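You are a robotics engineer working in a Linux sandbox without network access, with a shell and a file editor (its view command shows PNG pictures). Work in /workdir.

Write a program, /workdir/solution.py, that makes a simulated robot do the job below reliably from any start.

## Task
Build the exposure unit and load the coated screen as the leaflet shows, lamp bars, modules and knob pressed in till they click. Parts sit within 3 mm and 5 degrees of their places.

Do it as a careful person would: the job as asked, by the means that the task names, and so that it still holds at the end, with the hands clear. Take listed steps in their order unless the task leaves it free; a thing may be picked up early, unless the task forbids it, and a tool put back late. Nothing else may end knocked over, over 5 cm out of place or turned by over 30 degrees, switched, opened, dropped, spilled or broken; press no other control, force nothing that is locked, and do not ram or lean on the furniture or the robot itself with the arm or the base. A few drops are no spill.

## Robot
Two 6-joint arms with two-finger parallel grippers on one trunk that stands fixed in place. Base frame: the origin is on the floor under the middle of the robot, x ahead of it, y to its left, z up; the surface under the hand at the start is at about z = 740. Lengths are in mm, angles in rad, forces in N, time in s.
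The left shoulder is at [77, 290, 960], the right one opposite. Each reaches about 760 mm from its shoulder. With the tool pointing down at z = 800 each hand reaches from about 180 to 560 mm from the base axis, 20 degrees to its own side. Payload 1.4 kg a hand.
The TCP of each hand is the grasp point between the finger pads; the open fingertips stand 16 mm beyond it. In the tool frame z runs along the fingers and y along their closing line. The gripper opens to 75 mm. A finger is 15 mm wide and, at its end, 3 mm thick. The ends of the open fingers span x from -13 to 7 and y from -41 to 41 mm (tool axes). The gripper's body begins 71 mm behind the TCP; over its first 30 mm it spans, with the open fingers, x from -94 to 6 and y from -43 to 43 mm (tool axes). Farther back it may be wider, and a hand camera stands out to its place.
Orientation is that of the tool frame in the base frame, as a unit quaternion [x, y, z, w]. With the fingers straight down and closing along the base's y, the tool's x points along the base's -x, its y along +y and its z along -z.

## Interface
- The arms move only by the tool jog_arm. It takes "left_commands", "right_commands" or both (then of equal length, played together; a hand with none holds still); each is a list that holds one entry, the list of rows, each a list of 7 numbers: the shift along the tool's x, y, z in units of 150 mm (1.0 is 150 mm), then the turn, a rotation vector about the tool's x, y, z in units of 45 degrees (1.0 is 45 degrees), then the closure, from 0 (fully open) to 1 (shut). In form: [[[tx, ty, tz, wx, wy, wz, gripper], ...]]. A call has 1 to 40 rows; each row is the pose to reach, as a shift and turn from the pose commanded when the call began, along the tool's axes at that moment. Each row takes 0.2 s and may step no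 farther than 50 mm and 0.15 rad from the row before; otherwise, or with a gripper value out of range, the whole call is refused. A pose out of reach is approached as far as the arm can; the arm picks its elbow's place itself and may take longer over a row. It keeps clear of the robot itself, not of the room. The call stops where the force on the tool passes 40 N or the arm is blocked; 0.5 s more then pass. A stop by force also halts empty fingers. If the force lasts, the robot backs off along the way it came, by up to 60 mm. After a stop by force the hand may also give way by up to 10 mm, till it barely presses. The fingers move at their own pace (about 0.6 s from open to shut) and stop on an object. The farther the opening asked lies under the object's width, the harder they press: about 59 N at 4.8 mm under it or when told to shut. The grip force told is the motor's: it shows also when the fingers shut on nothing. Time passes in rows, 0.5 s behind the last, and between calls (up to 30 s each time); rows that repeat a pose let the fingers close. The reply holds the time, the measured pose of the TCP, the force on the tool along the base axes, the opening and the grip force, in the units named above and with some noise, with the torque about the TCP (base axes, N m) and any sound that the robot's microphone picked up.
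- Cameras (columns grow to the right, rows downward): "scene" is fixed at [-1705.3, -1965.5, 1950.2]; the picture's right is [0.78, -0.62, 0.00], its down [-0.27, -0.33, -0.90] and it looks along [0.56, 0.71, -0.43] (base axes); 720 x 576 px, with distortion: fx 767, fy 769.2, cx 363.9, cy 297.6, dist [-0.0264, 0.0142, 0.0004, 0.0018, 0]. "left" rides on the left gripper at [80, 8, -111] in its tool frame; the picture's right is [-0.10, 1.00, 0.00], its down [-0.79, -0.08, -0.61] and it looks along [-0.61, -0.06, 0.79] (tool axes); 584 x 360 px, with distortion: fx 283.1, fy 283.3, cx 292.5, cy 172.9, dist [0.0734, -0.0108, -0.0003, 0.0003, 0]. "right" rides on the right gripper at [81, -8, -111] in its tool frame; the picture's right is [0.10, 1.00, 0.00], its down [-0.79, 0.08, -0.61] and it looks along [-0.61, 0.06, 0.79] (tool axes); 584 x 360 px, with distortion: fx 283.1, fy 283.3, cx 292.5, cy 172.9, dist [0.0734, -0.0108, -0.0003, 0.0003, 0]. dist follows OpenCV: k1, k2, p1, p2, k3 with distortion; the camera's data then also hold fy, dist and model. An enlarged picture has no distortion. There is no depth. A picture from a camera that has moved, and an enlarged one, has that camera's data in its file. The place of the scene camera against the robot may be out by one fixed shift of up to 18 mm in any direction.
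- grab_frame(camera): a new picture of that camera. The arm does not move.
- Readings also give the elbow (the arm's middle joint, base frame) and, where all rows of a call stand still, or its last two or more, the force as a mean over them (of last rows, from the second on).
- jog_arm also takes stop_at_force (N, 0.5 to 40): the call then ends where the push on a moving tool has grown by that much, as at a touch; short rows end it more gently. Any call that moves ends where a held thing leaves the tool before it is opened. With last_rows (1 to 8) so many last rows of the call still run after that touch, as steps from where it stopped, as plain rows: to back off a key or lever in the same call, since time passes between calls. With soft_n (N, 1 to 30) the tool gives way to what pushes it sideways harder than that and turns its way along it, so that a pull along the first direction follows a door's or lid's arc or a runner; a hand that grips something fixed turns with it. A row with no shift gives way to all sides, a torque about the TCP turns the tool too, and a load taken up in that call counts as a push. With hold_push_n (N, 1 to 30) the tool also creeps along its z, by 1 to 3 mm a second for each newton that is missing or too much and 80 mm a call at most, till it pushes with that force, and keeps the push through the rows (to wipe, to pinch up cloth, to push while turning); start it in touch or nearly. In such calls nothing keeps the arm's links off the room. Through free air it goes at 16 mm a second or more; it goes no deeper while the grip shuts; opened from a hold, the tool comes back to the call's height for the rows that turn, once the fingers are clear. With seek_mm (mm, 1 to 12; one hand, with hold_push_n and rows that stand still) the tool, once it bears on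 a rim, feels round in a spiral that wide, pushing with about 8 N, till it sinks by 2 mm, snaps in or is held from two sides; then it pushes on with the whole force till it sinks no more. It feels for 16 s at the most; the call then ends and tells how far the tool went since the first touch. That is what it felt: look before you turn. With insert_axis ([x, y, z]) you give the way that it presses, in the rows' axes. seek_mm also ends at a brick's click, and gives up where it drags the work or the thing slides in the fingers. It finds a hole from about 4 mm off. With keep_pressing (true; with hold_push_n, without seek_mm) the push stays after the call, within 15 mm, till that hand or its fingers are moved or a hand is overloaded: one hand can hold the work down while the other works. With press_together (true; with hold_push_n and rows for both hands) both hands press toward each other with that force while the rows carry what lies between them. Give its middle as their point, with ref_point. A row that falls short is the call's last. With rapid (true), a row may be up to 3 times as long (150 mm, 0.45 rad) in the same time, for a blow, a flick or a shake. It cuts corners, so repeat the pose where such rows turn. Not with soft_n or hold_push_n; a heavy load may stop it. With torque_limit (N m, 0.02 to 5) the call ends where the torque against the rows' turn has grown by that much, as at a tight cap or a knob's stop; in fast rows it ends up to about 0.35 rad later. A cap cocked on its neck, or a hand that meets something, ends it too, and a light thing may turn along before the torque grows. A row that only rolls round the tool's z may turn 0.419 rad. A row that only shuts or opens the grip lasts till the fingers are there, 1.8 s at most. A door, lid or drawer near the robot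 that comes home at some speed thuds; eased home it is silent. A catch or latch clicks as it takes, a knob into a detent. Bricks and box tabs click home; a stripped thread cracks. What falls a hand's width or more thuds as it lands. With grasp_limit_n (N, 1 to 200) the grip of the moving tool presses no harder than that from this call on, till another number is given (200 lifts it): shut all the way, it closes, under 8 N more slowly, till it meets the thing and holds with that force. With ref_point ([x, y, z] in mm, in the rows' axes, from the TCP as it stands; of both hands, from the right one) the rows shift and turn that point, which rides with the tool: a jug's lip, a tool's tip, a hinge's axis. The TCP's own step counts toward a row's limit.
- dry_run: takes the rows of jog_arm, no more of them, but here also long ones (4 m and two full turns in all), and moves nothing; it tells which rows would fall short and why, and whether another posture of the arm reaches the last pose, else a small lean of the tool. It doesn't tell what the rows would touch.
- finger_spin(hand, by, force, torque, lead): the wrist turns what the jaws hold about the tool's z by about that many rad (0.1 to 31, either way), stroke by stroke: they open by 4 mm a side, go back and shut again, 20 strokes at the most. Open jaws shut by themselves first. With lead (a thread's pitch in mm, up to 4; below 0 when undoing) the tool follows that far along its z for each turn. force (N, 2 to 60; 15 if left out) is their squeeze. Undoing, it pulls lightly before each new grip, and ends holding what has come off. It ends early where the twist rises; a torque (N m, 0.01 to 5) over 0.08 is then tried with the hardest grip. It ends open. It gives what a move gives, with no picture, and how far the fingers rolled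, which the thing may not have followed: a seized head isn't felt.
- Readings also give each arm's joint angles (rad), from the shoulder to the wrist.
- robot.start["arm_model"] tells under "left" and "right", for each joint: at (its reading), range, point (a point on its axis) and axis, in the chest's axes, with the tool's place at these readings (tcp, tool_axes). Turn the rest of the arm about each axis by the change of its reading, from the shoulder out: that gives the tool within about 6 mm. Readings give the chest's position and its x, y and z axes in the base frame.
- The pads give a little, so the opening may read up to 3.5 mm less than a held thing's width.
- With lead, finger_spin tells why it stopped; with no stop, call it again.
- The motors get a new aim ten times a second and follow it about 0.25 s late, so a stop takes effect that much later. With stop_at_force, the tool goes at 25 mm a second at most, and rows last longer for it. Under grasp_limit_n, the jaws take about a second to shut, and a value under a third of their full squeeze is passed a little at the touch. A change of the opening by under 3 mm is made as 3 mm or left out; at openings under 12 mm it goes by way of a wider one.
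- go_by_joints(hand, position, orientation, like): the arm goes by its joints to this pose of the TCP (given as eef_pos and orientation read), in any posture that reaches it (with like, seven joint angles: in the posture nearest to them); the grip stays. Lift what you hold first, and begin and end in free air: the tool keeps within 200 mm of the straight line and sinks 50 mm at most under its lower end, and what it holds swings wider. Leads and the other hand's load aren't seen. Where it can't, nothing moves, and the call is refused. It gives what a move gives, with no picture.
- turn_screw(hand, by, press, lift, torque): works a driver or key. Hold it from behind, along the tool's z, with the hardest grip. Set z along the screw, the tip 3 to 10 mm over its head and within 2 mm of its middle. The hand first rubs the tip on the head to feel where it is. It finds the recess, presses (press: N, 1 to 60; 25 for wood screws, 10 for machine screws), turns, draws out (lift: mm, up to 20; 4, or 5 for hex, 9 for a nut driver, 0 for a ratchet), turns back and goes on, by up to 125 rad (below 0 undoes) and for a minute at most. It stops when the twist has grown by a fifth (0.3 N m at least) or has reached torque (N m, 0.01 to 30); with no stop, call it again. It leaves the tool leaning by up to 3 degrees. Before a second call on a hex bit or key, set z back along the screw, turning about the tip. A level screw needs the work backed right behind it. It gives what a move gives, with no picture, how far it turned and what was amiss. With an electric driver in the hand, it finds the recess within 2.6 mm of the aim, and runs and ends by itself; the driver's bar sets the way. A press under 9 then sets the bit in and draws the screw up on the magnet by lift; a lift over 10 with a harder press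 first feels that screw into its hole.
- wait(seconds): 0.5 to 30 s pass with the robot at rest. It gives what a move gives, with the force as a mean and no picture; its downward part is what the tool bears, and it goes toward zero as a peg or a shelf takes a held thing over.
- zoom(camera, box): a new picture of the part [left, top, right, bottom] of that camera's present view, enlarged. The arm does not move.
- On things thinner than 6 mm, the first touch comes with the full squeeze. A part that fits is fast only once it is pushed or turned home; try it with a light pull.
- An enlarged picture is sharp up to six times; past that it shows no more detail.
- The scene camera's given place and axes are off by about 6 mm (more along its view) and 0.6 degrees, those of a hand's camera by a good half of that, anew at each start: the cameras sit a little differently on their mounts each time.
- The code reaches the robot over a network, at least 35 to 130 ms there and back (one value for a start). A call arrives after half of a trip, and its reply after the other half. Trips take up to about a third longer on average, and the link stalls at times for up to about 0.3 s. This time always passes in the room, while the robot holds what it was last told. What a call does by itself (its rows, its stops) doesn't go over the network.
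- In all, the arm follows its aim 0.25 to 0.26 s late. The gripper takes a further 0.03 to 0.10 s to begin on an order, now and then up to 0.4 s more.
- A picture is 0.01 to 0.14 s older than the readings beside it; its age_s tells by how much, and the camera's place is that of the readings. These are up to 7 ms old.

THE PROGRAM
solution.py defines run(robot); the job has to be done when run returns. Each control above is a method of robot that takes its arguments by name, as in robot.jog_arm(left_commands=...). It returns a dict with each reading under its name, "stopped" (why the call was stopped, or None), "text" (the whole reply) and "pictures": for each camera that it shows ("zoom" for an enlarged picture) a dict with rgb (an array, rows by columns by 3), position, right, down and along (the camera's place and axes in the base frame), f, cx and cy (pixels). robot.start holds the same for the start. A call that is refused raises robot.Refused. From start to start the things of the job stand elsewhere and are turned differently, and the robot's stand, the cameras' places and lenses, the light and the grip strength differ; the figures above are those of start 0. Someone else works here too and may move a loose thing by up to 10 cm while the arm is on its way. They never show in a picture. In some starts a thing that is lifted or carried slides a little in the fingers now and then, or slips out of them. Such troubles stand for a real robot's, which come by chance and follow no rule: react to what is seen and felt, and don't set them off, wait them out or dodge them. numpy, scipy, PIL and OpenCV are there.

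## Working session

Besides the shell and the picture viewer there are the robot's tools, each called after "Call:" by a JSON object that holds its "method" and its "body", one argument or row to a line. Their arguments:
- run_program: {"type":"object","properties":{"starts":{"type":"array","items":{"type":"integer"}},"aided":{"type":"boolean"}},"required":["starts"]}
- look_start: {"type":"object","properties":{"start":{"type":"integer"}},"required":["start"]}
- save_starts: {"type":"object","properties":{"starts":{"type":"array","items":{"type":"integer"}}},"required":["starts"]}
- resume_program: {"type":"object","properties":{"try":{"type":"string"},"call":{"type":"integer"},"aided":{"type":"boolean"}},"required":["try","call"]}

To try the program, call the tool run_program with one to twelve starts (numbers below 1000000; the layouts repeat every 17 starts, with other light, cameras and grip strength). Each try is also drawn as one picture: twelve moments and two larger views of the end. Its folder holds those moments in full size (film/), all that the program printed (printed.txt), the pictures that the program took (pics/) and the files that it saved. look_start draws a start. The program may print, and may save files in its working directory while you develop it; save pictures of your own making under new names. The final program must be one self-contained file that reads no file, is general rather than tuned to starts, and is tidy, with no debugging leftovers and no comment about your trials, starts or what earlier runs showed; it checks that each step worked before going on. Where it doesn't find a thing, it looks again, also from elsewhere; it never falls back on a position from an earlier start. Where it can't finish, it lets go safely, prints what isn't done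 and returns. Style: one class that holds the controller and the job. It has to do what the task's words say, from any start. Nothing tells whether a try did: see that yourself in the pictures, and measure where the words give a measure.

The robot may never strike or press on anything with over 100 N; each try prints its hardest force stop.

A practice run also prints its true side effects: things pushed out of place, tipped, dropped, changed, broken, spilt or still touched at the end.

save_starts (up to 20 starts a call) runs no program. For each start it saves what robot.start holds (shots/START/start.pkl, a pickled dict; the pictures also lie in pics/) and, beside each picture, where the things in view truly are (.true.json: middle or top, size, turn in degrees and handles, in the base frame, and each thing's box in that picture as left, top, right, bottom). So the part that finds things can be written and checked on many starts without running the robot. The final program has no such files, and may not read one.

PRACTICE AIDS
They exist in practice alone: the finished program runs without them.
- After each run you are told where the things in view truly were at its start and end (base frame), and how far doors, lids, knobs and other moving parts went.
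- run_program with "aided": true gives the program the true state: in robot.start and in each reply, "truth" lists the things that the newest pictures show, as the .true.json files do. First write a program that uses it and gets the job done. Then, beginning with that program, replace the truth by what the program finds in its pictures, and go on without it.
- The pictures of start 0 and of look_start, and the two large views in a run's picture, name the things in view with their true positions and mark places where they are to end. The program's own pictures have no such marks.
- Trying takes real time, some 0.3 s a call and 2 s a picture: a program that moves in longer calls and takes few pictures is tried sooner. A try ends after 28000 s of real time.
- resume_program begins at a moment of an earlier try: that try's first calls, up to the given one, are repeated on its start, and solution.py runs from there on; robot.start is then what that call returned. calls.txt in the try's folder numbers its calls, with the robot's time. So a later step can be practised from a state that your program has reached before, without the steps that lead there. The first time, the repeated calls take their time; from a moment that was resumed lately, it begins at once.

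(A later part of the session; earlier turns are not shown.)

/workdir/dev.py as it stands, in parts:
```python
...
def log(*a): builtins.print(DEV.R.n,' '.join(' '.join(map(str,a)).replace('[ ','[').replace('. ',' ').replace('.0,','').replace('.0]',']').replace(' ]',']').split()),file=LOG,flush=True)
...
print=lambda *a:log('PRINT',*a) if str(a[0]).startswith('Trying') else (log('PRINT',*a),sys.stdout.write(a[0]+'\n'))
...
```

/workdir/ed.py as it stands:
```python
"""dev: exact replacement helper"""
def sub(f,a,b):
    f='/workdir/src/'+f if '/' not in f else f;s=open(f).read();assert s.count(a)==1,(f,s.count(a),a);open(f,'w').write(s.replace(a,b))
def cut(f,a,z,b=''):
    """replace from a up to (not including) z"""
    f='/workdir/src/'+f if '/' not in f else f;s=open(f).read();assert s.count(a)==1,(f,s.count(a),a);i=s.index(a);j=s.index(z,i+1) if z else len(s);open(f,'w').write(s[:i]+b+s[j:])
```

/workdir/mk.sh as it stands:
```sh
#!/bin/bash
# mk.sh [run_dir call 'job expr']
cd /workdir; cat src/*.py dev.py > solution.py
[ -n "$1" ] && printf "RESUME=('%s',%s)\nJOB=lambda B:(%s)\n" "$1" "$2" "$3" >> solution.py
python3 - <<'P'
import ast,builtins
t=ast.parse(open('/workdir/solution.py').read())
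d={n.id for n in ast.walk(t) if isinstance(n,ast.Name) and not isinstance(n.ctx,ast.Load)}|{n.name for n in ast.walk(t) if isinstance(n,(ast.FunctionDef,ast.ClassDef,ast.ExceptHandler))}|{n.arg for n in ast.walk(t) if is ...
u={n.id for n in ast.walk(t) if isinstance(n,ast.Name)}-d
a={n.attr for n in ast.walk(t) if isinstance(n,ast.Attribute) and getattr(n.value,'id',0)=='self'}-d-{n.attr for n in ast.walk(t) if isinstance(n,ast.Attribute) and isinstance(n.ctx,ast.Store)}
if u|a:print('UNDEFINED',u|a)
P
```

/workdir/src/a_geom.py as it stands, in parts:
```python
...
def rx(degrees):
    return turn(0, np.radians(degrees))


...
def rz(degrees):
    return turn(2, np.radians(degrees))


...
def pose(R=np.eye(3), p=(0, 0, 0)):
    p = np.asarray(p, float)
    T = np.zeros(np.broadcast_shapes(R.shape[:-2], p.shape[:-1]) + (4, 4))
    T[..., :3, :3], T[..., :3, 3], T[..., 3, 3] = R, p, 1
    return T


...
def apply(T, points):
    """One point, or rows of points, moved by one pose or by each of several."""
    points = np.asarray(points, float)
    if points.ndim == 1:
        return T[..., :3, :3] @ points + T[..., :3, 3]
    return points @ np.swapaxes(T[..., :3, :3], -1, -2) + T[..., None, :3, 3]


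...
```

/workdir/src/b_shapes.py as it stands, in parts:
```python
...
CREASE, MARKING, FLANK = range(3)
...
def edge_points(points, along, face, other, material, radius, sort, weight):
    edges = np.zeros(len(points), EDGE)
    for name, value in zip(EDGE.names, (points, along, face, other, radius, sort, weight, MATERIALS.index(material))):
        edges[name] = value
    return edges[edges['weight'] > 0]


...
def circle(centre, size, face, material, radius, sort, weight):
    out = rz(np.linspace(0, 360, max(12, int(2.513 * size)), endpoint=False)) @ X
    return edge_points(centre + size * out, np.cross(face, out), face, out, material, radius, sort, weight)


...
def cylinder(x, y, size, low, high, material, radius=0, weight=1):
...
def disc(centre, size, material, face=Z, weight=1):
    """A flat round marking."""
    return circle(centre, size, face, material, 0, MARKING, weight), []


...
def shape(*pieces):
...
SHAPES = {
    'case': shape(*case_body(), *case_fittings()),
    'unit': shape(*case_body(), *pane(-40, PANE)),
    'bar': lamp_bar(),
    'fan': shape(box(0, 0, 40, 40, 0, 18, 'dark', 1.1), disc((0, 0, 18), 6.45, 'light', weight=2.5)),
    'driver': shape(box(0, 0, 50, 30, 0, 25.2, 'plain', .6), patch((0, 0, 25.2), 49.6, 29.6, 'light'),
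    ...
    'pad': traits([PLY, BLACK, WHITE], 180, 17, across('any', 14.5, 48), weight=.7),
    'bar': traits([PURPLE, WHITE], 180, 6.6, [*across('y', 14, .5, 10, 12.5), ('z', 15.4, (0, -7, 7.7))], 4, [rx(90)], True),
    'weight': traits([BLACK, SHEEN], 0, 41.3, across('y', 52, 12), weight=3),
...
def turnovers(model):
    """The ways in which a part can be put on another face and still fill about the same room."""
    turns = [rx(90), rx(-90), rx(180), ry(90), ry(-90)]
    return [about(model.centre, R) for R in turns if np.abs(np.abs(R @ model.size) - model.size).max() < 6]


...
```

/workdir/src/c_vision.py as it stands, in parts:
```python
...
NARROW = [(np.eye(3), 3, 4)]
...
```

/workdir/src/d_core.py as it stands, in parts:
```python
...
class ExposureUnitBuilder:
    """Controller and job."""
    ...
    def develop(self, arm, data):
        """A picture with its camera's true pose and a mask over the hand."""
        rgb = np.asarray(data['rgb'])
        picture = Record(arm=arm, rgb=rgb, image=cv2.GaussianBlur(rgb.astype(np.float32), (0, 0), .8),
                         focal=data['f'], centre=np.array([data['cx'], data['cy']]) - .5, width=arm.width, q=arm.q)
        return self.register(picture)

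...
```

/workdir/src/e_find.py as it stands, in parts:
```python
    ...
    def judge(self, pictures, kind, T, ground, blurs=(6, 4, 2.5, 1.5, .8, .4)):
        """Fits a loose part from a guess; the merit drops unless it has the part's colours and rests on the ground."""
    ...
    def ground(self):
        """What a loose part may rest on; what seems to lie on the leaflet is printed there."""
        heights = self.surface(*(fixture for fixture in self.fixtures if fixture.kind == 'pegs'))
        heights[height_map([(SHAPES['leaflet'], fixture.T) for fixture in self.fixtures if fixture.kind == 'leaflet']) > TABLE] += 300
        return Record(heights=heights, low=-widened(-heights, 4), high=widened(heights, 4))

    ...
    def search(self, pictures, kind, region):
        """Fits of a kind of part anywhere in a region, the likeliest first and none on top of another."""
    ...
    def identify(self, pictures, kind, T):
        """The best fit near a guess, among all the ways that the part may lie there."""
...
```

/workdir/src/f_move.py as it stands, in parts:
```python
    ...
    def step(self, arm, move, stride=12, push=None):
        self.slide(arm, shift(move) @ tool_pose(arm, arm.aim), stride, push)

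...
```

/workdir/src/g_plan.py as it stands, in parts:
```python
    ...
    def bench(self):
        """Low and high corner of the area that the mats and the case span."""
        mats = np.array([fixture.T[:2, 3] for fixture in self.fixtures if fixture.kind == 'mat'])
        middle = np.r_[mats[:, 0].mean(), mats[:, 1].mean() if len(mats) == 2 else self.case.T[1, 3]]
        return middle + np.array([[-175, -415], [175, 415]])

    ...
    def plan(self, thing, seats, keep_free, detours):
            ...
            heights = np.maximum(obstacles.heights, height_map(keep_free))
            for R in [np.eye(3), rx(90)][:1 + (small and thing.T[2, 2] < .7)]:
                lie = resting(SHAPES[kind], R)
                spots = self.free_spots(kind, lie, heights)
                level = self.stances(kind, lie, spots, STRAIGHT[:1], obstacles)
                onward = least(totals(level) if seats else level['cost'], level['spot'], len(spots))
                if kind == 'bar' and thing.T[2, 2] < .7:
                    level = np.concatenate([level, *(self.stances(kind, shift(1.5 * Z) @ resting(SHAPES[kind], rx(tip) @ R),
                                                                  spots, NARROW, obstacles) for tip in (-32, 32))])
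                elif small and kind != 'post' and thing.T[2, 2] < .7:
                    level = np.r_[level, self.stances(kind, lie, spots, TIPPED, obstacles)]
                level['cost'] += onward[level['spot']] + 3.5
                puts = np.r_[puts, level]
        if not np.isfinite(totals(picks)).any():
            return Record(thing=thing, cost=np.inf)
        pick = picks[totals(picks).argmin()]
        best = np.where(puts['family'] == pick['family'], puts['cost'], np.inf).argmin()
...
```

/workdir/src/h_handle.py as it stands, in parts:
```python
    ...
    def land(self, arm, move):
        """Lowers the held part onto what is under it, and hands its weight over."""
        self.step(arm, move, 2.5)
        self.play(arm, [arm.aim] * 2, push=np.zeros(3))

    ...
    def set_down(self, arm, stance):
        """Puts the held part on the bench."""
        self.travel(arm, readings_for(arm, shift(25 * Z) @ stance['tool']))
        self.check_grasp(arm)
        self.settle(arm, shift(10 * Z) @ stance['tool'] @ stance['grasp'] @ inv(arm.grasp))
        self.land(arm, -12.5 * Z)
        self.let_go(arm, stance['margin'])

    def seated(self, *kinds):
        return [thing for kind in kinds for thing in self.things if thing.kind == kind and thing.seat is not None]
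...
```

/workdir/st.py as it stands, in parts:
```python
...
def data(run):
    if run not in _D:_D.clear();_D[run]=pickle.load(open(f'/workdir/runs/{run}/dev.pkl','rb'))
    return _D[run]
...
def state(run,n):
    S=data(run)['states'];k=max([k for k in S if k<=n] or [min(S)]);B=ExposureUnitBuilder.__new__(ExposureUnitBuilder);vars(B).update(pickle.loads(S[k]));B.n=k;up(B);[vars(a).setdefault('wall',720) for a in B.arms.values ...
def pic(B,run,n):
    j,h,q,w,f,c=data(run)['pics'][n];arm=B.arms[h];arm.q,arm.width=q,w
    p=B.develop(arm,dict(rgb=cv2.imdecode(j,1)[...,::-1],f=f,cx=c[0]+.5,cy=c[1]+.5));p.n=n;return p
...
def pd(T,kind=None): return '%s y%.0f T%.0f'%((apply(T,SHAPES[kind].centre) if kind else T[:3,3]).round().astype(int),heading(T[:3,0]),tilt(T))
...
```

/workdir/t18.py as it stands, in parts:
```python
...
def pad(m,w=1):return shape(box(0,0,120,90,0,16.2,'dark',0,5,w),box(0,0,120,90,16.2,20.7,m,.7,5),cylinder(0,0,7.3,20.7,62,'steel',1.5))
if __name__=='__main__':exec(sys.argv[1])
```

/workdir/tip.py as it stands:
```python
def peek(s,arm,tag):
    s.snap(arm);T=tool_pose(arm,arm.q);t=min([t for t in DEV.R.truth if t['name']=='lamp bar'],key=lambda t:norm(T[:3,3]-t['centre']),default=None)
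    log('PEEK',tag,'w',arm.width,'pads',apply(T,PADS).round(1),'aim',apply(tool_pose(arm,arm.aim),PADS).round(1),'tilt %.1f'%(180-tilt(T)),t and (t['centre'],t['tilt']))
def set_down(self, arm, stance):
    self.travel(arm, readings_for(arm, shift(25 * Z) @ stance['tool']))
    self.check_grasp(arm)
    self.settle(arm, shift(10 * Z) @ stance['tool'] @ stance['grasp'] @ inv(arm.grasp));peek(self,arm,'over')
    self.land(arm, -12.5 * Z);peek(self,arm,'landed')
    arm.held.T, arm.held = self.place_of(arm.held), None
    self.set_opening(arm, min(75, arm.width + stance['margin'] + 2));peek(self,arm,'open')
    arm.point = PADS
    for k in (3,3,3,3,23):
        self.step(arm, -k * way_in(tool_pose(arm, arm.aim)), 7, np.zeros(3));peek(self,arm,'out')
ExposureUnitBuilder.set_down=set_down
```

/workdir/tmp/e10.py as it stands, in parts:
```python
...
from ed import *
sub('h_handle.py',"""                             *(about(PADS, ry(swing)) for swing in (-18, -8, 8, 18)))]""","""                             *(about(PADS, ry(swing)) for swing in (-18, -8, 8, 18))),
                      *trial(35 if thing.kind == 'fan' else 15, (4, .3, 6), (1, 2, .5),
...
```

Call:
{"method": "resume_program", "body": {
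  "try": "034_start107",
  "call": 489,
  "aided": true
}}

```text
start 107: the program ran to its end; ended at 947 s after 70 calls; force stops 0; side effects: none; picture: runs/035_start107/film.png
truly, at the start (base frame, mm): exposure unit case middle [530.0, 210.0, 759.0], turned -89.0 degrees; corner post middle [546.0, 413.0, 780.0], turned -19.0 degrees; corner post middle [670.0, 360.0, 771.0], turned 53.0 degrees; corner post middle [385.0, 362.0, 771.0], turned -106.0 degrees; corner post middle [454.0, 469.0, 780.0], turned 171.0 degrees; framed glass pane middle [650.0, 562.0, 755.0], turned -172.0 degrees; coated screen middle [377.0, 588.0, 758.0], turned -109.0 degrees; pressure pad middle [617.0, -39.0, 780.0], turned -92.0 degrees; ring weight middle [644.0, -224.0, 759.0], turned 135.0 degrees; lamp bar middle [297.0, -177.0, 747.0], turned -88.0 degrees; lamp bar middle [513.0, -14.0, 757.0], turned 62.0 degrees; lamp bar middle [444.0, -31.0, 757.0], turned -92.0 degrees; lamp bar middle [340.0, -10.0, 757.0], turned -144.0 degrees; lamp driver middle [674.0, -151.0, 763.0], turned 8.0 degrees; cooling fan middle [407.0, -218.0, 756.0], turned -78.0 degrees; switch module middle [560.0, -160.0, 760.0], turned -21.0 degrees
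truly, at the end (base frame, mm): exposure unit case middle [398.0, 213.0, 759.0], turned -89.0 degrees; corner post middle [546.0, 413.0, 780.0], turned -19.0 degrees; corner post middle [670.0, 360.0, 771.0], turned 53.0 degrees; corner post middle [416.0, -27.0, 757.0], turned 75.0 degrees; corner post middle [454.0, 469.0, 780.0], turned 171.0 degrees; framed glass pane middle [650.0, 562.0, 755.0], turned -172.0 degrees; coated screen middle [377.0, 588.0, 758.0], turned -109.0 degrees; pressure pad middle [617.0, -39.0, 780.0], turned -92.0 degrees; ring weight middle [644.0, -225.0, 759.0], turned 135.0 degrees; lamp bar middle [414.0, -109.0, 756.0], turned 59.0 degrees; lamp bar middle [416.0, 253.0, 760.0], turned 91.0 degrees; lamp bar middle [380.0, 252.0, 760.0], turned -89.0 degrees; lamp bar middle [344.0, 252.0, 760.0], turned -89.0 degrees; lamp driver middle [674.0, -151.0, 762.0], turned 7.0 degrees; cooling fan middle [407.0, -219.0, 755.0], turned -79.0 degrees; switch module middle [560.0, -160.0, 760.0], turned -21.0 degrees
```

```bash
cd /workdir && grep "PEEK\|plan\|inspect" runs/035_start107/log.txt | cut -c1-150
```

```text
489 plan bar 15.3 r@[424 -107 772] tilt0 ask0 m16 -> r@[391 -94 769] tilt58 ask58 m3 STAGE
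503 PEEK over w 14.9 pads [395 -100.5 771.2] aim [397.3 -99.4 774.2] tilt 57.6 ([405 -105 766], 33)
506 PEEK landed w 14.9 pads [394.6 -101.6 763.6] aim [397.3 -99.4 761.7] tilt 58.3 ([405 -106 759], 32)
508 PEEK open w 20.6 pads [396.9 -100.9 765] aim [397.3 -99.4 761.7] tilt 58.6 ([414 -111 756], 90)
510 PEEK out w 20.6 pads [396.5 -99.5 765.9] aim [395.1 -98.1 763.3] tilt 58.7 ([414 -111 756], 90)
512 PEEK out w 20.6 pads [394.1 -100 764.9] aim [392.9 -96.8 764.9] tilt 58.6 ([414 -111 756], 90)
514 PEEK out w 20.8 pads [390.7 -98.8 765.9] aim [390.8 -95.5 766.5] tilt 58.6 ([414 -111 756], 90)
516 PEEK out w 20.8 pads [387.4 -98.1 765.8] aim [388.6 -94.2 768.1] tilt 58.3 ([414 -111 756], 90)
518 PEEK out w 20.8 pads [370.5 -88.6 777] aim [371.8 -84.2 780.3] tilt 58.1 ([414 -111 756], 90)
524 inspect bar 0.97 [411.8 -108.8 756.1] y60.8 T90.0 true [414 -111 756] y60 T90
524 plan bar 15.3 r@[412 -109 772] tilt0 ask0 m16 -> r@[391 -94 769] tilt58 ask58 m3 STAGE
538 PEEK over w 14.9 pads [397.4 -99.8 772.2] aim [398.3 -99 773.7] tilt 57.7 ([406 -104 768], 32)
541 PEEK landed w 14.9 pads [396.3 -101.2 763.1] aim [398.3 -99 761.2] tilt 57.9 ([406 -105 759], 32)
543 PEEK open w 20.6 pads [398 -100.1 765.1] aim [398.3 -99 761.2] tilt 58.9 ([414 -109 756], 90)
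545 PEEK out w 20.8 pads [397 -100 765.2] aim [396.1 -97.7 762.8] tilt 58.9 ([414 -109 756], 90)
547 PEEK out w 20.6 pads [394.3 -100.1 765.4] aim [393.9 -96.4 764.4] tilt 58.8 ([414 -109 756], 90)
549 PEEK out w 20.8 pads [391 -99.7 765.1] aim [391.7 -95.1 765.9] tilt 58.7 ([414 -109 756], 90)
551 PEEK out w 20.8 pads [388 -97.1 766.3] aim [389.5 -93.8 767.5] tilt 58.7 ([414 -109 756], 90)
553 PEEK out w 20.8 pads [371.2 -88.9 775.5] aim [372.6 -84 779.7] tilt 58.4 ([414 -109 756], 90)
559 inspect bar 0.92 [409.6 -107.4 756.3] y60.1 T90.0 true [414 -109 756] y59 T90
```

```bash
cd /workdir && python3 - <<'E'
from ed import *
sub('src/b_shapes.py',"('z', 15.4, (0, -7, 7.7))","('z', 15.4, (0, -10, 7.7))")
sub('src/g_plan.py',"for tip in (-32, 32)","for tip in (-34, 34)")
sub('tip.py',"for k in (3,3,3,3,23):","for k in (5,30):")
E
./mk.sh 034_start107 489 "[B.fit_one(*FITTING[0]) for _ in range(1)]"; cat tip.py >> solution.py
```

```text
Traceback (most recent call last):
  File "<stdin>", line 4, in <module>
  File "/workdir/ed.py", line 3, in sub
    f='/workdir/src/'+f if '/' not in f else f;s=open(f).read();assert s.count(a)==1,(f,s.count(a),a);open(f,'w').write(s.replace(a,b))
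                                                 ~~~~^^^
FileNotFoundError: [Errno 2] No such file or directory: '/workdir/src/tip.py'
```

Call:
{"method": "resume_program", "body": {
  "try": "034_start107",
  "call": 489,
  "aided": true
}}

```text
start 107: the program ran to its end; ended at 905 s after 35 calls; force stops 0; side effects: none; picture: runs/036_start107/film.png
truly, at the start (base frame, mm): exposure unit case middle [530.0, 210.0, 759.0], turned -89.0 degrees; corner post middle [546.0, 413.0, 780.0], turned -19.0 degrees; corner post middle [670.0, 360.0, 771.0], turned 53.0 degrees; corner post middle [385.0, 362.0, 771.0], turned -106.0 degrees; corner post middle [454.0, 469.0, 780.0], turned 171.0 degrees; framed glass pane middle [650.0, 562.0, 755.0], turned -172.0 degrees; coated screen middle [377.0, 588.0, 758.0], turned -109.0 degrees; pressure pad middle [617.0, -39.0, 780.0], turned -92.0 degrees; ring weight middle [644.0, -224.0, 759.0], turned 135.0 degrees; lamp bar middle [297.0, -177.0, 747.0], turned -88.0 degrees; lamp bar middle [513.0, -14.0, 757.0], turned 62.0 degrees; lamp bar middle [444.0, -31.0, 757.0], turned -92.0 degrees; lamp bar middle [340.0, -10.0, 757.0], turned -144.0 degrees; lamp driver middle [674.0, -151.0, 763.0], turned 8.0 degrees; cooling fan middle [407.0, -218.0, 756.0], turned -78.0 degrees; switch module middle [560.0, -160.0, 760.0], turned -21.0 degrees
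truly, at the end (base frame, mm): exposure unit case middle [398.0, 213.0, 759.0], turned -89.0 degrees; corner post middle [546.0, 413.0, 780.0], turned -19.0 degrees; corner post middle [670.0, 360.0, 771.0], turned 53.0 degrees; corner post middle [415.0, -26.0, 757.0], turned 77.0 degrees; framed glass pane middle [650.0, 562.0, 755.0], turned -172.0 degrees; coated screen middle [377.0, 588.0, 758.0], turned -109.0 degrees; pressure pad middle [617.0, -39.0, 780.0], turned -92.0 degrees; ring weight middle [644.0, -225.0, 759.0], turned 135.0 degrees; lamp bar middle [414.0, -109.0, 756.0], turned 60.0 degrees; lamp bar middle [416.0, 253.0, 760.0], turned 91.0 degrees; lamp bar middle [380.0, 252.0, 760.0], turned -89.0 degrees; lamp bar middle [344.0, 252.0, 760.0], turned -89.0 degrees; lamp driver middle [674.0, -151.0, 762.0], turned 7.0 degrees; cooling fan middle [407.0, -219.0, 756.0], turned -79.0 degrees; switch module middle [560.0, -160.0, 760.0], turned -21.0 degrees; timer knob middle [499.0, -238.0, 751.0], turned 3.0 degrees
```

```bash
cd /workdir && grep "PEEK\|plan\|inspect\|shut\|grasp\|SETB" runs/036_start107/log.txt | cut -c1-150
```

```text
489 plan bar 15.0 r@[424 -107 775] tilt0 ask0 m16 -> r@[389 -93 771] tilt55 ask55 m3 STAGE
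496 shut w 14.9 want 15.4 at [422 -106 774.1] truth true [427 -109 756] y60 T90
497 grasp1 0.98 n53 [0.2 -0.1 0 0 0.1 -0.3]
503 PEEK over w 14.9 pads [394.1 -97.7 774.1] aim [396.1 -97.1 775.9] tilt 55.9 ([406 -103 768], 35)
506 PEEK landed w 14.9 pads [393.7 -98.7 765.1] aim [396.1 -97.1 763.4] tilt 56.2 ([406 -104 759], 34)
508 PEEK open w 20.6 pads [394.7 -100.4 765.1] aim [396.1 -97.1 763.4] tilt 56.8 ([414 -109 756], 90)
510 PEEK out w 20.8 pads [394 -99.7 765.5] aim [393.9 -95.8 765.1] tilt 56.8 ([414 -109 756], 90)
512 PEEK out w 20.8 pads [391.6 -98.4 765.7] aim [391.8 -94.6 766.7] tilt 56.8 ([414 -109 756], 90)
514 PEEK out w 20.8 pads [388.4 -98.1 765.6] aim [389.6 -93.3 768.4] tilt 56.8 ([414 -109 756], 90)
516 PEEK out w 20.8 pads [385.2 -97.6 765.6] aim [387.5 -92.1 770.1] tilt 56.6 ([414 -109 756], 90)
518 PEEK out w 20.8 pads [369.5 -88.4 778] aim [371 -82.5 783] tilt 56.4 ([414 -109 756], 90)
524 inspect bar 0.97 [410.9 -106.8 756.1] y60.5 T90.0 true [414 -109 756] y60 T90
```

```bash
cd /workdir && sed -n '/^def lamp_bar/,/^$/p' src/b_shapes.py; sed -i "s/for k in (3,3,3,3,23):/for k in (5,30):/; s/peek(self,arm,'landed')/peek(self,arm,'landed');self.step(arm,-3*Z,1,-3*Z);peek(self,arm,'pressed')/" tip.py
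./mk.sh 034_start107 489 "[B.fit_one(*FITTING[0]) for _ in range(1)]"; cat tip.py >> solution.py
```

```text
def lamp_bar():
    body = box(0, 0, 120, 14, 0, 14.5, 'purple', .2)
    thin_margin = (body[0]['point'][:, 2] > 14.4) & (np.abs(body[0]['point'][:, 0]) < 55)
    body[0]['weight'][thin_margin] = .2
    return shape(body, patch((0, 0, 15.4), 108.7, 10.75, 'light'),
                 *[patch((x, 0, 15.6), 4.75, 4.75, 'gold', 2, weight=.5) for x in range(-45, 46, 15)])
```

Call:
{"method": "resume_program", "body": {
  "try": "034_start107",
  "call": 489,
  "aided": true
}}

```text
start 107: the program ran to its end; ended at 904 s after 31 calls; force stops 0; side effects: none; picture: runs/037_start107/film.png
truly, at the start (base frame, mm): exposure unit case middle [530.0, 210.0, 759.0], turned -89.0 degrees; corner post middle [546.0, 413.0, 780.0], turned -19.0 degrees; corner post middle [670.0, 360.0, 771.0], turned 53.0 degrees; corner post middle [385.0, 362.0, 771.0], turned -106.0 degrees; corner post middle [454.0, 469.0, 780.0], turned 171.0 degrees; framed glass pane middle [650.0, 562.0, 755.0], turned -172.0 degrees; coated screen middle [377.0, 588.0, 758.0], turned -109.0 degrees; pressure pad middle [617.0, -39.0, 780.0], turned -92.0 degrees; ring weight middle [644.0, -224.0, 759.0], turned 135.0 degrees; lamp bar middle [297.0, -177.0, 747.0], turned -88.0 degrees; lamp bar middle [513.0, -14.0, 757.0], turned 62.0 degrees; lamp bar middle [444.0, -31.0, 757.0], turned -92.0 degrees; lamp bar middle [340.0, -10.0, 757.0], turned -144.0 degrees; lamp driver middle [674.0, -151.0, 763.0], turned 8.0 degrees; cooling fan middle [407.0, -218.0, 756.0], turned -78.0 degrees; switch module middle [560.0, -160.0, 760.0], turned -21.0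 degrees
truly, at the end (base frame, mm): exposure unit case middle [398.0, 213.0, 759.0], turned -89.0 degrees; corner post middle [546.0, 413.0, 780.0], turned -19.0 degrees; corner post middle [670.0, 360.0, 771.0], turned 53.0 degrees; corner post middle [415.0, -26.0, 757.0], turned 77.0 degrees; framed glass pane middle [650.0, 562.0, 755.0], turned -172.0 degrees; coated screen middle [377.0, 588.0, 758.0], turned -109.0 degrees; pressure pad middle [617.0, -39.0, 780.0], turned -92.0 degrees; ring weight middle [644.0, -225.0, 759.0], turned 135.0 degrees; lamp bar middle [400.0, -103.0, 757.0], turned 60.0 degrees; lamp bar middle [416.0, 253.0, 760.0], turned 91.0 degrees; lamp bar middle [380.0, 252.0, 760.0], turned -89.0 degrees; lamp bar middle [344.0, 252.0, 760.0], turned -89.0 degrees; lamp driver middle [674.0, -151.0, 762.0], turned 7.0 degrees; cooling fan middle [407.0, -219.0, 756.0], turned -79.0 degrees; switch module middle [560.0, -160.0, 760.0], turned -21.0 degrees; timer knob middle [499.0, -238.0, 751.0], turned 3.0 degrees
```

```bash
cd /workdir && grep "PEEK\|plan\|inspect\|shut\|grasp\|SETB" runs/037_start107/log.txt | cut -c1-150
```

```text
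489 plan bar 15.0 r@[424 -107 775] tilt0 ask0 m16 -> r@[389 -93 771] tilt55 ask55 m3 STAGE
496 shut w 14.9 want 15.4 at [421.4 -105.2 773.3] truth true [427 -109 756] y59 T90
497 grasp1 0.95 n53 [-1.5 -0.1 0 -0.2 0.5 -0.2]
503 PEEK over w 14.9 pads [394.7 -99.1 773.8] aim [396.1 -98.4 775.5] tilt 56.1 ([405 -105 768], 34)
506 PEEK landed w 14.9 pads [394 -100.2 764.5] aim [396.1 -98.4 763] tilt 56.4 ([405 -105 759], 34)
508 PEEK pressed w 14.9 pads [393.7 -99.3 763.3] aim [396.1 -98.4 759.9] tilt 56.8 ([405 -105 759], 33)
510 PEEK open w 19.9 pads [395.7 -101 763.9] aim [396.1 -98.4 759.9] tilt 57.6 ([405 -105 759], 28)
512 PEEK out w 20.2 pads [394.8 -100.3 765.4] aim [392.5 -96.3 762.7] tilt 58.0 ([405 -105 759], 28)
514 PEEK out w 20.4 pads [370.1 -89.3 775.4] aim [371 -83.8 779.4] tilt 56.9 ([400 -103 757], 0)
520 inspect bar 0.95 [395.5 -100.5 756.5] y61.1 T0.1 true [400 -103 757] y60 T0
```

```bash
cd /workdir && python3 - <<'E'
from ed import *
sub('h_handle.py','''        """Puts the held part on the bench."""''','''        """Puts the held part on the bench; one that is to drop from an edge onto its face is pressed down a little."""''')
sub('h_handle.py','''        self.land(arm, -12.5 * Z)
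''','''        self.land(arm, -12.5 * Z)
        if stance['margin'] == NARROW[0][1]:
            self.step(arm, -3 * Z, 1, -3 * Z)
''')
E
cat > tk.py <<'E'
from st import *
import time
run='034_start110';B=state(run,160);ps=[pic(B,run,n) for n in (130,132,134)]
k=[t for t in B.things if t.kind=='knob'][0];B.things=[t for t in B.things if t.kind not in('knob','post')]
wide=[pic(B,run,n) for n in data(run)['pics'] if n<28]
cands=B.search(wide,'knob',B.bench()+[[-70,-70],[110,70]])
for c in cands[:4]:print('cand %.2f'%c.score,pd(c.T,'knob'))
rng=np.random.default_rng(1)
for i in range(14):
    c=apply(k.T,SHAPES['knob'].centre);R=[np.eye(3),rx(180),rz(rng.uniform(0,360))@rx(90)][i%3]
    T=pose(R,c+rng.normal(0,2,3)-R@SHAPES['knob'].centre)
    f=B.identify(ps,'knob',T);print('%.2f %.0f'%(f.score,f.merit),pd(f.T,'knob'),'| direct %.2f'%B.judge(ps,'knob',T,B.ground()).score)
E
python3 tk.py; sed -n '/^def rests/,/^$/p;/^def turnovers/,/^$/p' src/*.py; sed -n '/^def fit(/,/^def [a-z]/p' src/c_vision.py
```

```text
cand 0.95 [ 297 -347  749] y9 T4
cand 0.75 [514  36 759] y86 T98
cand 0.67 [444 148 764] y176 T96
cand 0.66 [549 148 766] y85 T102
0.86 72 [ 295 -348  752] y-92 T90 | direct 0.77
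0.87 72 [ 295 -348  752] y-92 T90 | direct 0.59
0.86 73 [ 295 -348  752] y88 T90 | direct 0.67
0.85 73 [ 295 -348  752] y88 T90 | direct 0.80
0.86 73 [ 295 -348  752] y-92 T90 | direct 0.57
0.86 74 [ 295 -348  752] y-85 T90 | direct 0.76
0.86 73 [ 295 -348  752] y-92 T90 | direct 0.77
0.86 74 [ 295 -348  752] y-91 T90 | direct 0.54
0.86 73 [ 295 -348  752] y88 T90 | direct 0.75
0.86 73 [ 295 -348  752] y-89 T90 | direct 0.79
0.87 74 [ 295 -348  752] y88 T90 | direct 0.58
0.86 72 [ 295 -348  752] y-92 T90 | direct 0.66
0.87 74 [ 295 -348  752] y-92 T90 | direct 0.77
0.85 73 [ 295 -348  752] y-90 T90 | direct 0.57
def rests(kind, cell):
    """Every way that a part may lie, turned in steps that move its corners by about two cells."""
    model, part = SHAPES[kind], PARTS[kind]
    step = min(15, 4 * cell / norm(model.size) / DEG)
    turns = [rz(np.arange(0, part.period or 1, step))] + [rz(np.arange(0, 360, step)) @ R for R in part.lying]
    return resting(model, np.concatenate(turns))

def turnovers(model):
    """The ways in which a part can be put on another face and still fill about the same room."""
    turns = [rx(90), rx(-90), rx(180), ry(90), ry(-90)]
    return [about(model.centre, R) for R in turns if np.abs(np.abs(R @ model.size) - model.size).max() < 6]

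def fit(views, model, T, prior, blurs=(3, 2, 1.2, .7, .4), expected=None, slack=.01):
    """Pulls a model onto the edges in views: (picture, things that may hide it, T's frame in the camera's).

    prior is the information that holds T to expected, blurs are the shrinking capture ranges in mm, and slack
    is how far each camera may be from its given place."""
    expected = T if expected is None else expected
    result = Record(T=T, information=np.zeros((6, 6)), score=0.0, share=0.0, sought=0.0, merit=-1.0, matches=[])
    slips = np.zeros((len(views), 3))
    for blur in blurs:
        matches = []
        for (picture, hiders, A), slip in zip(views, slips):
            scale = picture.focal / max(apply(A @ T, model.centre)[2], 100)
            width = max(blur * scale, 1.1)
            match = edge_candidates(picture, hiders, model, shift(slip) @ A @ T, int(2.5 * width) + 1)
            if match:
                match.picture, match.A, match.slip, match.width = picture, A, slip, width
                match.variance = (.2 + (.2 * scale) ** 2 + (width / 4) ** 2) * (1 + match.weight.sum() / 50)
                matches.append(match)
        if not matches:
            return result
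        for _ in range(3):
            H, g = np.eye(6 + 2 * len(matches)) / slack ** 2, np.zeros(6 + 2 * len(matches))
            H[:6, :6], g[:6] = prior, prior @ difference(expected, T, model.centre)
            g[6:] = -np.concatenate([match.slip[:2] for match in matches]) / slack ** 2
            for k, match in enumerate(matches):
                rows, (own_H, own_g) = np.r_[:6, 6 + 2 * k, 7 + 2 * k], pull_of(match, T, model.centre)
                H[np.ix_(rows, rows)] += own_H
                g[rows] += own_g
            step = np.linalg.solve(H, g)
            T = nudged(T, step[:6], model.centre)
            for match, change in zip(matches, step[6:].reshape(-1, 2)):
                match.slip[:2] += change
        sought = sum(match.weight.sum() for match in matches)
        result = Record(T=T, information=np.linalg.inv(np.linalg.inv(H)[:6, :6]), matches=matches,
                        score=sum(match.weight @ np.clip(match.crisp / .25, 0, 1) for match in matches) / sought,
                        merit=sum(match.weight @ match.crisp for match in matches) - .25 * sought, sought=sought,
                        share=sum(match.share for match in matches))
    return result


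def coloured(image, reference, colours):
```

```bash
cd /workdir && sed -n '1,100p' src/b_shapes.py; sed -n 167,169p src/b_shapes.py; sed -n '/^def edge_candidates/,/^def fit/p' src/c_vision.py; cat > tk2.py <<'E'
from st import *
run='034_start110';B=state(run,160);rows=[]
k=[t for t in B.things if t.kind=='knob'][0]
ims=[]
for n in (130,132,134,482,487,498,500,502):
    if n not in data(run)['pics']: continue
    im=cv2.imdecode(data(run)['pics'][n][0],1);sh=[s for s in data(run)['shots'] if s[2]==n][-1]
    c=sh[3].mean(0);r=np.ptp(sh[3],axis=0).max()*.65;sc=180/r
    M=np.array([[sc,0,180-sc*c[0]],[0,sc,180-sc*c[1]]]);o=cv2.warpAffine(im,M,(360,360),flags=cv2.INTER_CUBIC)
    for u,g in zip(sh[3],sh[4]):cv2.circle(o,tuple(((M@np.r_[u,1])*16).astype(int)),20,(0,255,0) if g>.2 else (0,0,255),-1,cv2.LINE_AA,4)
    ims.append(o)
ims+=[ims[0]*0]*(8-len(ims));cv2.imwrite('m.png',np.vstack([np.hstack(ims[:4]),np.hstack(ims[4:])]))
E
python3 tk2.py
```

```text
# ---------------------------------------------------------------- edge models

# Weights on log RGB whose sum is greater inside a material than beside it; zeros accept any contrast.
CONTRAST = {'plain': (0, 0, 0), 'steel': (0, 0, 0), 'dark': (-.33, -.33, -.33), 'light': (.33, .33, .33),
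            'gold': (.6, .4, -1), 'purple': (.4, -1, .6), 'red': (1, -.6, -.4), 'blue': (-1, -.1, .8),
            'green': (-1, .7, .3)}
MATERIALS = list(CONTRAST)
WEIGHTS = np.array(list(CONTRAST.values()), np.float32)
CREASE, MARKING, FLANK = range(3)
EDGE = np.dtype([('point', float, 3), ('along', float, 3), ('face', float, 3), ('other', float, 3),
                 ('radius', float), ('sort', int), ('weight', float), ('material', int)])


def edge_points(points, along, face, other, material, radius, sort, weight):
    edges = np.zeros(len(points), EDGE)
    for name, value in zip(EDGE.names, (points, along, face, other, radius, sort, weight, MATERIALS.index(material))):
        edges[name] = value
    return edges[edges['weight'] > 0]


def line(a, b, face, other, material, radius, sort, weight, step):
    count = int(norm(b - a) / step + .537)
    share = (np.arange(count) + .75) / (count + .5)
    return edge_points(a + share[:, None] * (b - a), unit(b - a), face, other, material, radius, sort, weight)


def circle(centre, size, face, material, radius, sort, weight):
    out = rz(np.linspace(0, 360, max(12, int(2.513 * size)), endpoint=False)) @ X
    return edge_points(centre + size * out, np.cross(face, out), face, out, material, radius, sort, weight)


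def solid(corners, material, radius=0, step=2.5, weight=1):
    """A piece of a shape: its edges, and the convex bodies that hide what is behind them."""
    corners = np.array(corners, float)
    hull = ConvexHull(corners)
    planes, edges = hull.equations, {}
    for i, neighbours in enumerate(hull.neighbors):
        for j in neighbours:
            if tuple(planes[i, :3].round(2)) < tuple(planes[j, :3].round(2)):
                a, b = sorted(set(hull.simplices[i]) & set(hull.simplices[j]))
                edges[a, b] = line(corners[a], corners[b], planes[i, :3], planes[j, :3], material, radius, CREASE,
                                   weight, step)
    body = Record(planes=np.unique(planes.round(5), axis=0), corners=corners, material=material)
    return np.concatenate([edges[key] for key in sorted(edges)]), [body]


def box(x, y, length, width, low, high, material, radius=0, step=2.5, weight=1):
    corners = [(x + s * length / 2, y + t * width / 2, z) for s in (-1, 1) for t in (-1, 1) for z in (low, high)]
    return solid(corners, material, radius, step, weight)


def cylinder(x, y, size, low, high, material, radius=0, weight=1):
    a, b = np.array([[x, y, low], [x, y, high]], float)
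    out = rz(np.arange(0, 360, 22.5)) @ X
    edges = [circle(a, size, -Z, material, radius, CREASE, weight),
             circle(b, size, Z, material, radius, CREASE, weight),
             line(a, b, 0, 0, material, size, FLANK, weight, 2.5),
             line(b, a, 0, 0, material, size, FLANK, weight, 2.5)]
    planes = np.r_[np.c_[out, -.98 * size - out @ a], [[0, 0, 1, -high], [0, 0, -1, low]]]
    body = Record(planes=planes, corners=np.r_[a + size * out, b + size * out], material=material)
    return np.concatenate(edges), [body]


def patch(centre, length, width, material, step=2.5, axes=(X, Y, Z), weight=1):
    """A flat rectangular marking."""
    u, v, up = axes
    sides = [(s * a, b) for s in (-1, 1) for a, b in ((u * length / 2, v * width / 2), (v * width / 2, u * length / 2))]
    return np.concatenate([line(centre + a - b, centre + a + b, up, unit(a), material, 0, MARKING, weight, step)
                           for a, b in sides]), []


def disc(centre, size, material, face=Z, weight=1):
    """A flat round marking."""
    return circle(centre, size, face, material, 0, MARKING, weight), []


def frame(length, width, height, material, radius, x=0, z=0):
    return [piece for s in (-1, 1) for piece in (
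        box(x, s * (width / 2 - 7), length, 14, z, z + height, material, radius, 5),
        box(x + s * (length / 2 - 7), 0, 14, width, z, z + height, material, radius, 5))]


def socket_wall(x, y, z, facing, length, height):
    section = ((0, 0), (3, 0), (3, height), (1.4, height), (0, height - 1.6))
    corners = [(out, s * length / 2, up) for s in (-1, 1) for out, up in section]
    return solid(apply(pose(rz(facing), (x, y, z)), corners), 'dark')


def shape(*pieces):
    bodies = [body for piece in pieces for body in piece[1]]
    corners = np.vstack([body.corners for body in bodies])
    return Record(edges=np.concatenate([piece[0] for piece in pieces]), bodies=bodies, corners=corners,
                  planes=np.vstack([body.planes for body in bodies]).astype(np.float32),
                  first=np.cumsum([0] + [len(body.planes) for body in bodies[:-1]]),
                  materials=np.array([MATERIALS.index(body.material) for body in bodies]),
                  centre=(corners.min(0) + corners.max(0)) / 2, size=np.ptp(corners, axis=0))


FLOOR, RIM, DECK, PANE = 13.0, 26.0, 27.0, 67.8
BAR_PLACES = [(-40, y, FLOOR) for y in (-54, -18, 18, 54)]
    'knob': shape(cylinder(0, 0, 10.9, 0, 13.15, 'plain'), cylinder(0, 0, 10.16, 13.15, 18, 'plain', .7),
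                  disc((0, 0, 18), 9.9, 'light'), disc((0, 0, 0), 3.2, 'dark', -Z)),
    'switch': shape(box(0, 0, 24, 24, 0, 20, 'red', 1.1), cylinder(0, 0, 7.9, 20, 22.6, 'plain', .1)),
def edge_candidates(picture, hiders, model, T, reach):
    """Steps in colour within reach pixels across the outline of a model at T in the camera's frame."""
    points, normals, index = outline(model, inv(T)[:3, 3])
    seen = apply(T, points)
    pixels = project(picture, seen)
    free = (seen[:, 2] > 30) & ~blocked(picture.mask, pixels)
    for other, from_camera in hiders:
        passed, leave = crossings(other, apply(from_camera, seen[free]), from_camera[:3, 3])
        free[free] = ~(passed & (leave > .01)).any(1)
    if free.sum() < 4:
        return None
    points, normals, index, pixels = points[free], normals[free], index[free], pixels[free]
    edges = model.edges[index]
    along = unit(project(picture, apply(T, points + .1 * edges['along'])) - pixels)
    across = along[:, ::-1] * [1, -1]
    across *= np.sign(((project(picture, apply(T, points + .1 * normals)) - pixels) * across).sum(1))[:, None]
    steps = np.arange(-reach - 3.0, reach + 4)
    comb = pixels[:, None] + steps[:, None] * across[:, None]
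    colour = sum(sample(picture.image, comb + k * along[:, None]) for k in (-1.5, 0, 1.5)) / 3
    slope = norm(colour[:, 3:-1] - colour[:, 1:-3], axis=2)
    before, peak, after = slope[:, :-2], slope[:, 1:-1], slope[:, 2:]
    ratio = np.log((colour[:, 1:-5] + 12) / (colour[:, 5:-1] + 12))
    weights = WEIGHTS[edges['material']][:, None]
    contrast = np.where(weights.any(2), (ratio * weights).sum(2), norm(ratio, axis=2) / 2)
    return Record(points=points, pixels=pixels, across=across, index=index, weight=edges['weight'], share=free.mean(),
                  offset=steps[3:-3] + np.clip((before - after) / (2 * (before - 2 * peak + after) - 1e-6), -.5, .5),
                  strength=np.clip(contrast * 12 - .2, 0, 1) * (peak > before) * (peak >= after) * peak / (peak + 5))


def pull_of(match, T, centre):
    """Normal equations of one view, for the model's six freedoms and the camera's two sideways ones."""
    points = apply(T, match.points)
    seen = apply(match.A, points) + match.slip
    miss = match.offset - ((project(match.picture, seen) - match.pixels) * match.across).sum(1)[:, None]
    chance = match.strength * np.exp(-.5 * (miss / match.width) ** 2)
    total = chance.sum(1)
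    match.miss, match.found, match.crisp = (chance * miss).sum(1) / (total + 1e-9), total / (total + .15), chance.max(1)
    pull = np.c_[match.across, -(match.across * seen[:, :2]).sum(1) / seen[:, 2]] * match.picture.focal / seen[:, 2:]
    match.pull = pull @ match.A[:3, :3]
    J = np.c_[match.pull, np.cross(points - apply(T, centre), match.pull), pull[:, :2]]
    weighted = J.T * (match.found * match.weight / match.variance)
    return weighted @ J, weighted @ match.miss


def fit(views, model, T, prior, blurs=(3, 2, 1.2, .7, .4), expected=None, slack=.01):
```

View /workdir/m.png

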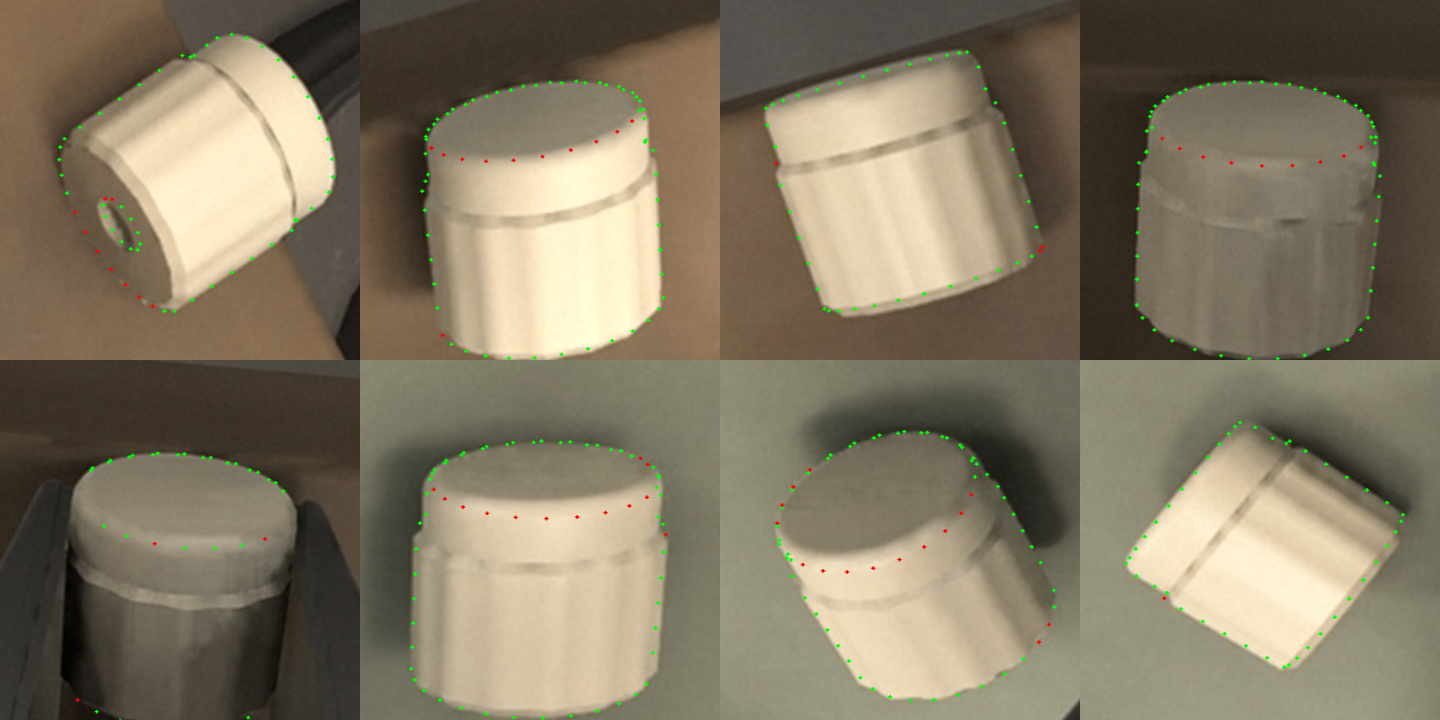

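```bash
cd /workdir && sed -n '/^def outline/,/^def [a-z]/p' src/b_shapes.py; cat > kset.py <<'E'
from st import *
import os,re
out=[]
for f in sorted(glob.glob('runs/02[5-7]_*/log.txt')+glob.glob('runs/03[04]_*/log.txt')):
    run=f.split('/')[1];L=open(f).read().split('\n')
    if not os.path.exists(f'runs/{run}/dev.pkl') or not data(run)['states']:continue
    for l in L:
        p=l.split()
        if len(p)>3 and p[1]=='inspect' and p[2]=='knob' and float(p[3])>.7:
            n=int(p[0]);S=data(run)['states'];ks=[k for k in S if k>=n]
            if not ks:continue
            B=state(run,min(ks));k=[t for t in B.things if t.kind=='knob']
            c=np.array(re.search(r'\[(.*?)\]',l).group(1).split(),float)
            if not k or norm(apply(k[0].T,SHAPES['knob'].centre)-c)>1:continue
            ns=[m for m in data(run)['pics'] if m<=n][-3:]
            out.append((run,n,pickle.dumps({a:b for a,b in vars(B).items()}),[data(run)['pics'][m] for m in ns],k[0].T,l))
pickle.dump(out,open('kset.pkl','wb'));print(len(out),sum(o[4][2,2]<.5 for o in out))
E
python3 kset.py
```

```text
def outline(model, eye):
    """The edge points that show from an eye in the model's frame: points, outward normals, indices."""
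    edges = model.edges
    view = unit(eye - edges['point'])
    front, back = (edges['face'] * view).sum(1), (edges['other'] * view).sum(1)
    index = np.flatnonzero(np.where(edges['sort'] == MARKING, front > .15,
                                    (edges['sort'] == FLANK) | ((front > 0) != (back > 0))))
    edges = edges[index]
    marking, flank = (edges['sort'] == MARKING)[:, None], (edges['sort'] == FLANK)[:, None]
    radius, corner = edges['radius'][:, None], edges['face'] + edges['other']
    normal = unit(np.cross(edges['along'], view[index]))
    normal *= np.where((normal * np.where(marking, edges['other'], corner)).sum(1) < 0, -1, 1)[:, None]
    probe = edges['point'] + np.where(marking, .1 * edges['face'], (radius * flank + .15) * normal)
    passed, leave = crossings(model, probe, eye)
    alike = (model.materials == edges['material'][:, None]) & ~marking
    shown = ~(passed & ((leave > .004) | alike)).any(1)
    return (edges['point'] + radius * (normal - corner))[shown], normal[shown], index[shown]


62 24
```

```bash
cd /workdir && cat > kev.py <<'E'
from st import *
from multiprocessing import Pool
def band(z,size,weight=1):
    out = rz(np.linspace(0, 360, int(2.513 * size), endpoint=False)) @ X
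    return edge_points(z * Z + size * out, np.cross(Z, out), out, Z, 'plain', 0, MARKING, weight), []
base=[cylinder(0, 0, 10.9, 0, 13.15, 'plain'), cylinder(0, 0, 10.16, 13.15, 18, 'plain', .7)]
hole=disc((0, 0, 0), 3.2, 'dark', -Z)
M={'old':shape(*base,disc((0, 0, 18), 9.9, 'light'),hole),
   'a':shape(*base,disc((0, 0, 18), 9.9, 'plain'),disc((0, 0, 0), 3.2, 'plain', -Z),band(13.15,10.9,1.5)),
   'b':shape(cylinder(0, 0, 10.9, 0, 13.15, 'plain',.5),base[1],disc((0, 0, 18), 9.8, 'plain'),disc((0, 0, 0), 3.2, 'plain', -Z),disc((0, 0, 0), 10.2, 'plain', -Z),band(12.6,10.9),band(13.3,10.25)),
   'c':shape(cylinder(0, 0, 10.9, 0, 13.15, 'plain',.5),base[1],disc((0, 0, 18), 9.8, 'plain'),disc((0, 0, 0), 3.2, 'plain', -Z),band(12.6,10.9,2))}
S=pickle.load(open('kset.pkl','rb'))
def load(o):
    B=ExposureUnitBuilder.__new__(ExposureUnitBuilder);vars(B).update(pickle.loads(o[2]));B.things=[t for t in B.things if t.kind!='knob'];ps=[]
    for j,h,q,w,f,c in o[3]:
        arm=B.arms[h];arm.q,arm.width=q,w;ps.append(B.develop(arm,dict(rgb=cv2.imdecode(j,1)[...,::-1],f=f,cx=c[0]+.5,cy=c[1]+.5)))
    return B,ps
def one(o):
    B,ps=load(o);g=B.ground();r=[];rng=np.random.default_rng(0)
    for k,m in M.items():
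        SHAPES['knob']=m
        fs=[B.judge(ps,'knob',o[4]@v,g,bl) for v in [np.eye(4)]+turnovers(m) for bl in ((2,1.4,1,.7,.5,.4),(4,2.5,1.5,.8,.4),(1,.7,.5,.4))]
        ok=[f for f in fs if f.T[:3,2]@o[4][:3,2]>.9];bad=[f for f in fs if f.T[:3,2]@o[4][:3,2]<.5]
        a,b=max(ok,key=lambda f:f.merit),max(bad,key=lambda f:f.merit);r.append((a.score,b.score,a.merit/b.merit))
    return r
if __name__=='__main__':
    R=np.array(Pool(2).map(one,S));ly=np.array([o[4][2,2]<.5 for o in S])
    for i,k in enumerate(M):
        for nm,s in(('lying',ly),('up',~ly)):print(k,nm,'score',np.percentile(R[s,i,0],[0,10,50]),'wrong',np.percentile(R[s,i,1],[50,90,100]),'ratio',np.sort(R[s,i,2])[:5],np.median(R[s,i,2]).round(2))
E
time python3 kev.py
```

```text
old lying score [0.75 0.82 0.88] wrong [0.79 0.85 0.96] ratio [0.55 1.04 1.09 1.21 1.23] 1.5
old up score [0.94 0.98 0.99] wrong [0.72 0.73 0.77] ratio [2.1  2.22 2.24 2.29 2.29] 2.62
a lying score [0.66 0.92 0.95] wrong [0.75 0.85 0.93] ratio [0.41 0.47 1.12 1.35 1.4 ] 1.97
a up score [0.96 0.98 0.99] wrong [0.73 0.76 0.78] ratio [2.3  2.5  2.52 2.52 2.58] 3.08
b lying score [0.63 0.91 0.95] wrong [0.71 0.83 0.93] ratio [0.4  0.41 1.31 1.91 1.98] 2.24
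b up score [0.94 0.98 0.99] wrong [0.74 0.78 0.79] ratio [1.67 1.79 1.81 1.83 1.84] 2.08
c lying score [0.69 0.89 0.95] wrong [0.73 0.8  0.93] ratio [0.33 0.44 1.38 1.66 1.75] 2.08
c up score [0.94 0.98 0.99] wrong [0.7  0.74 0.78] ratio [2.37 2.59 2.61 2.67 2.72] 3.41
real	0m46.382s
user	1m28.855s
sys	0m0.178s
```

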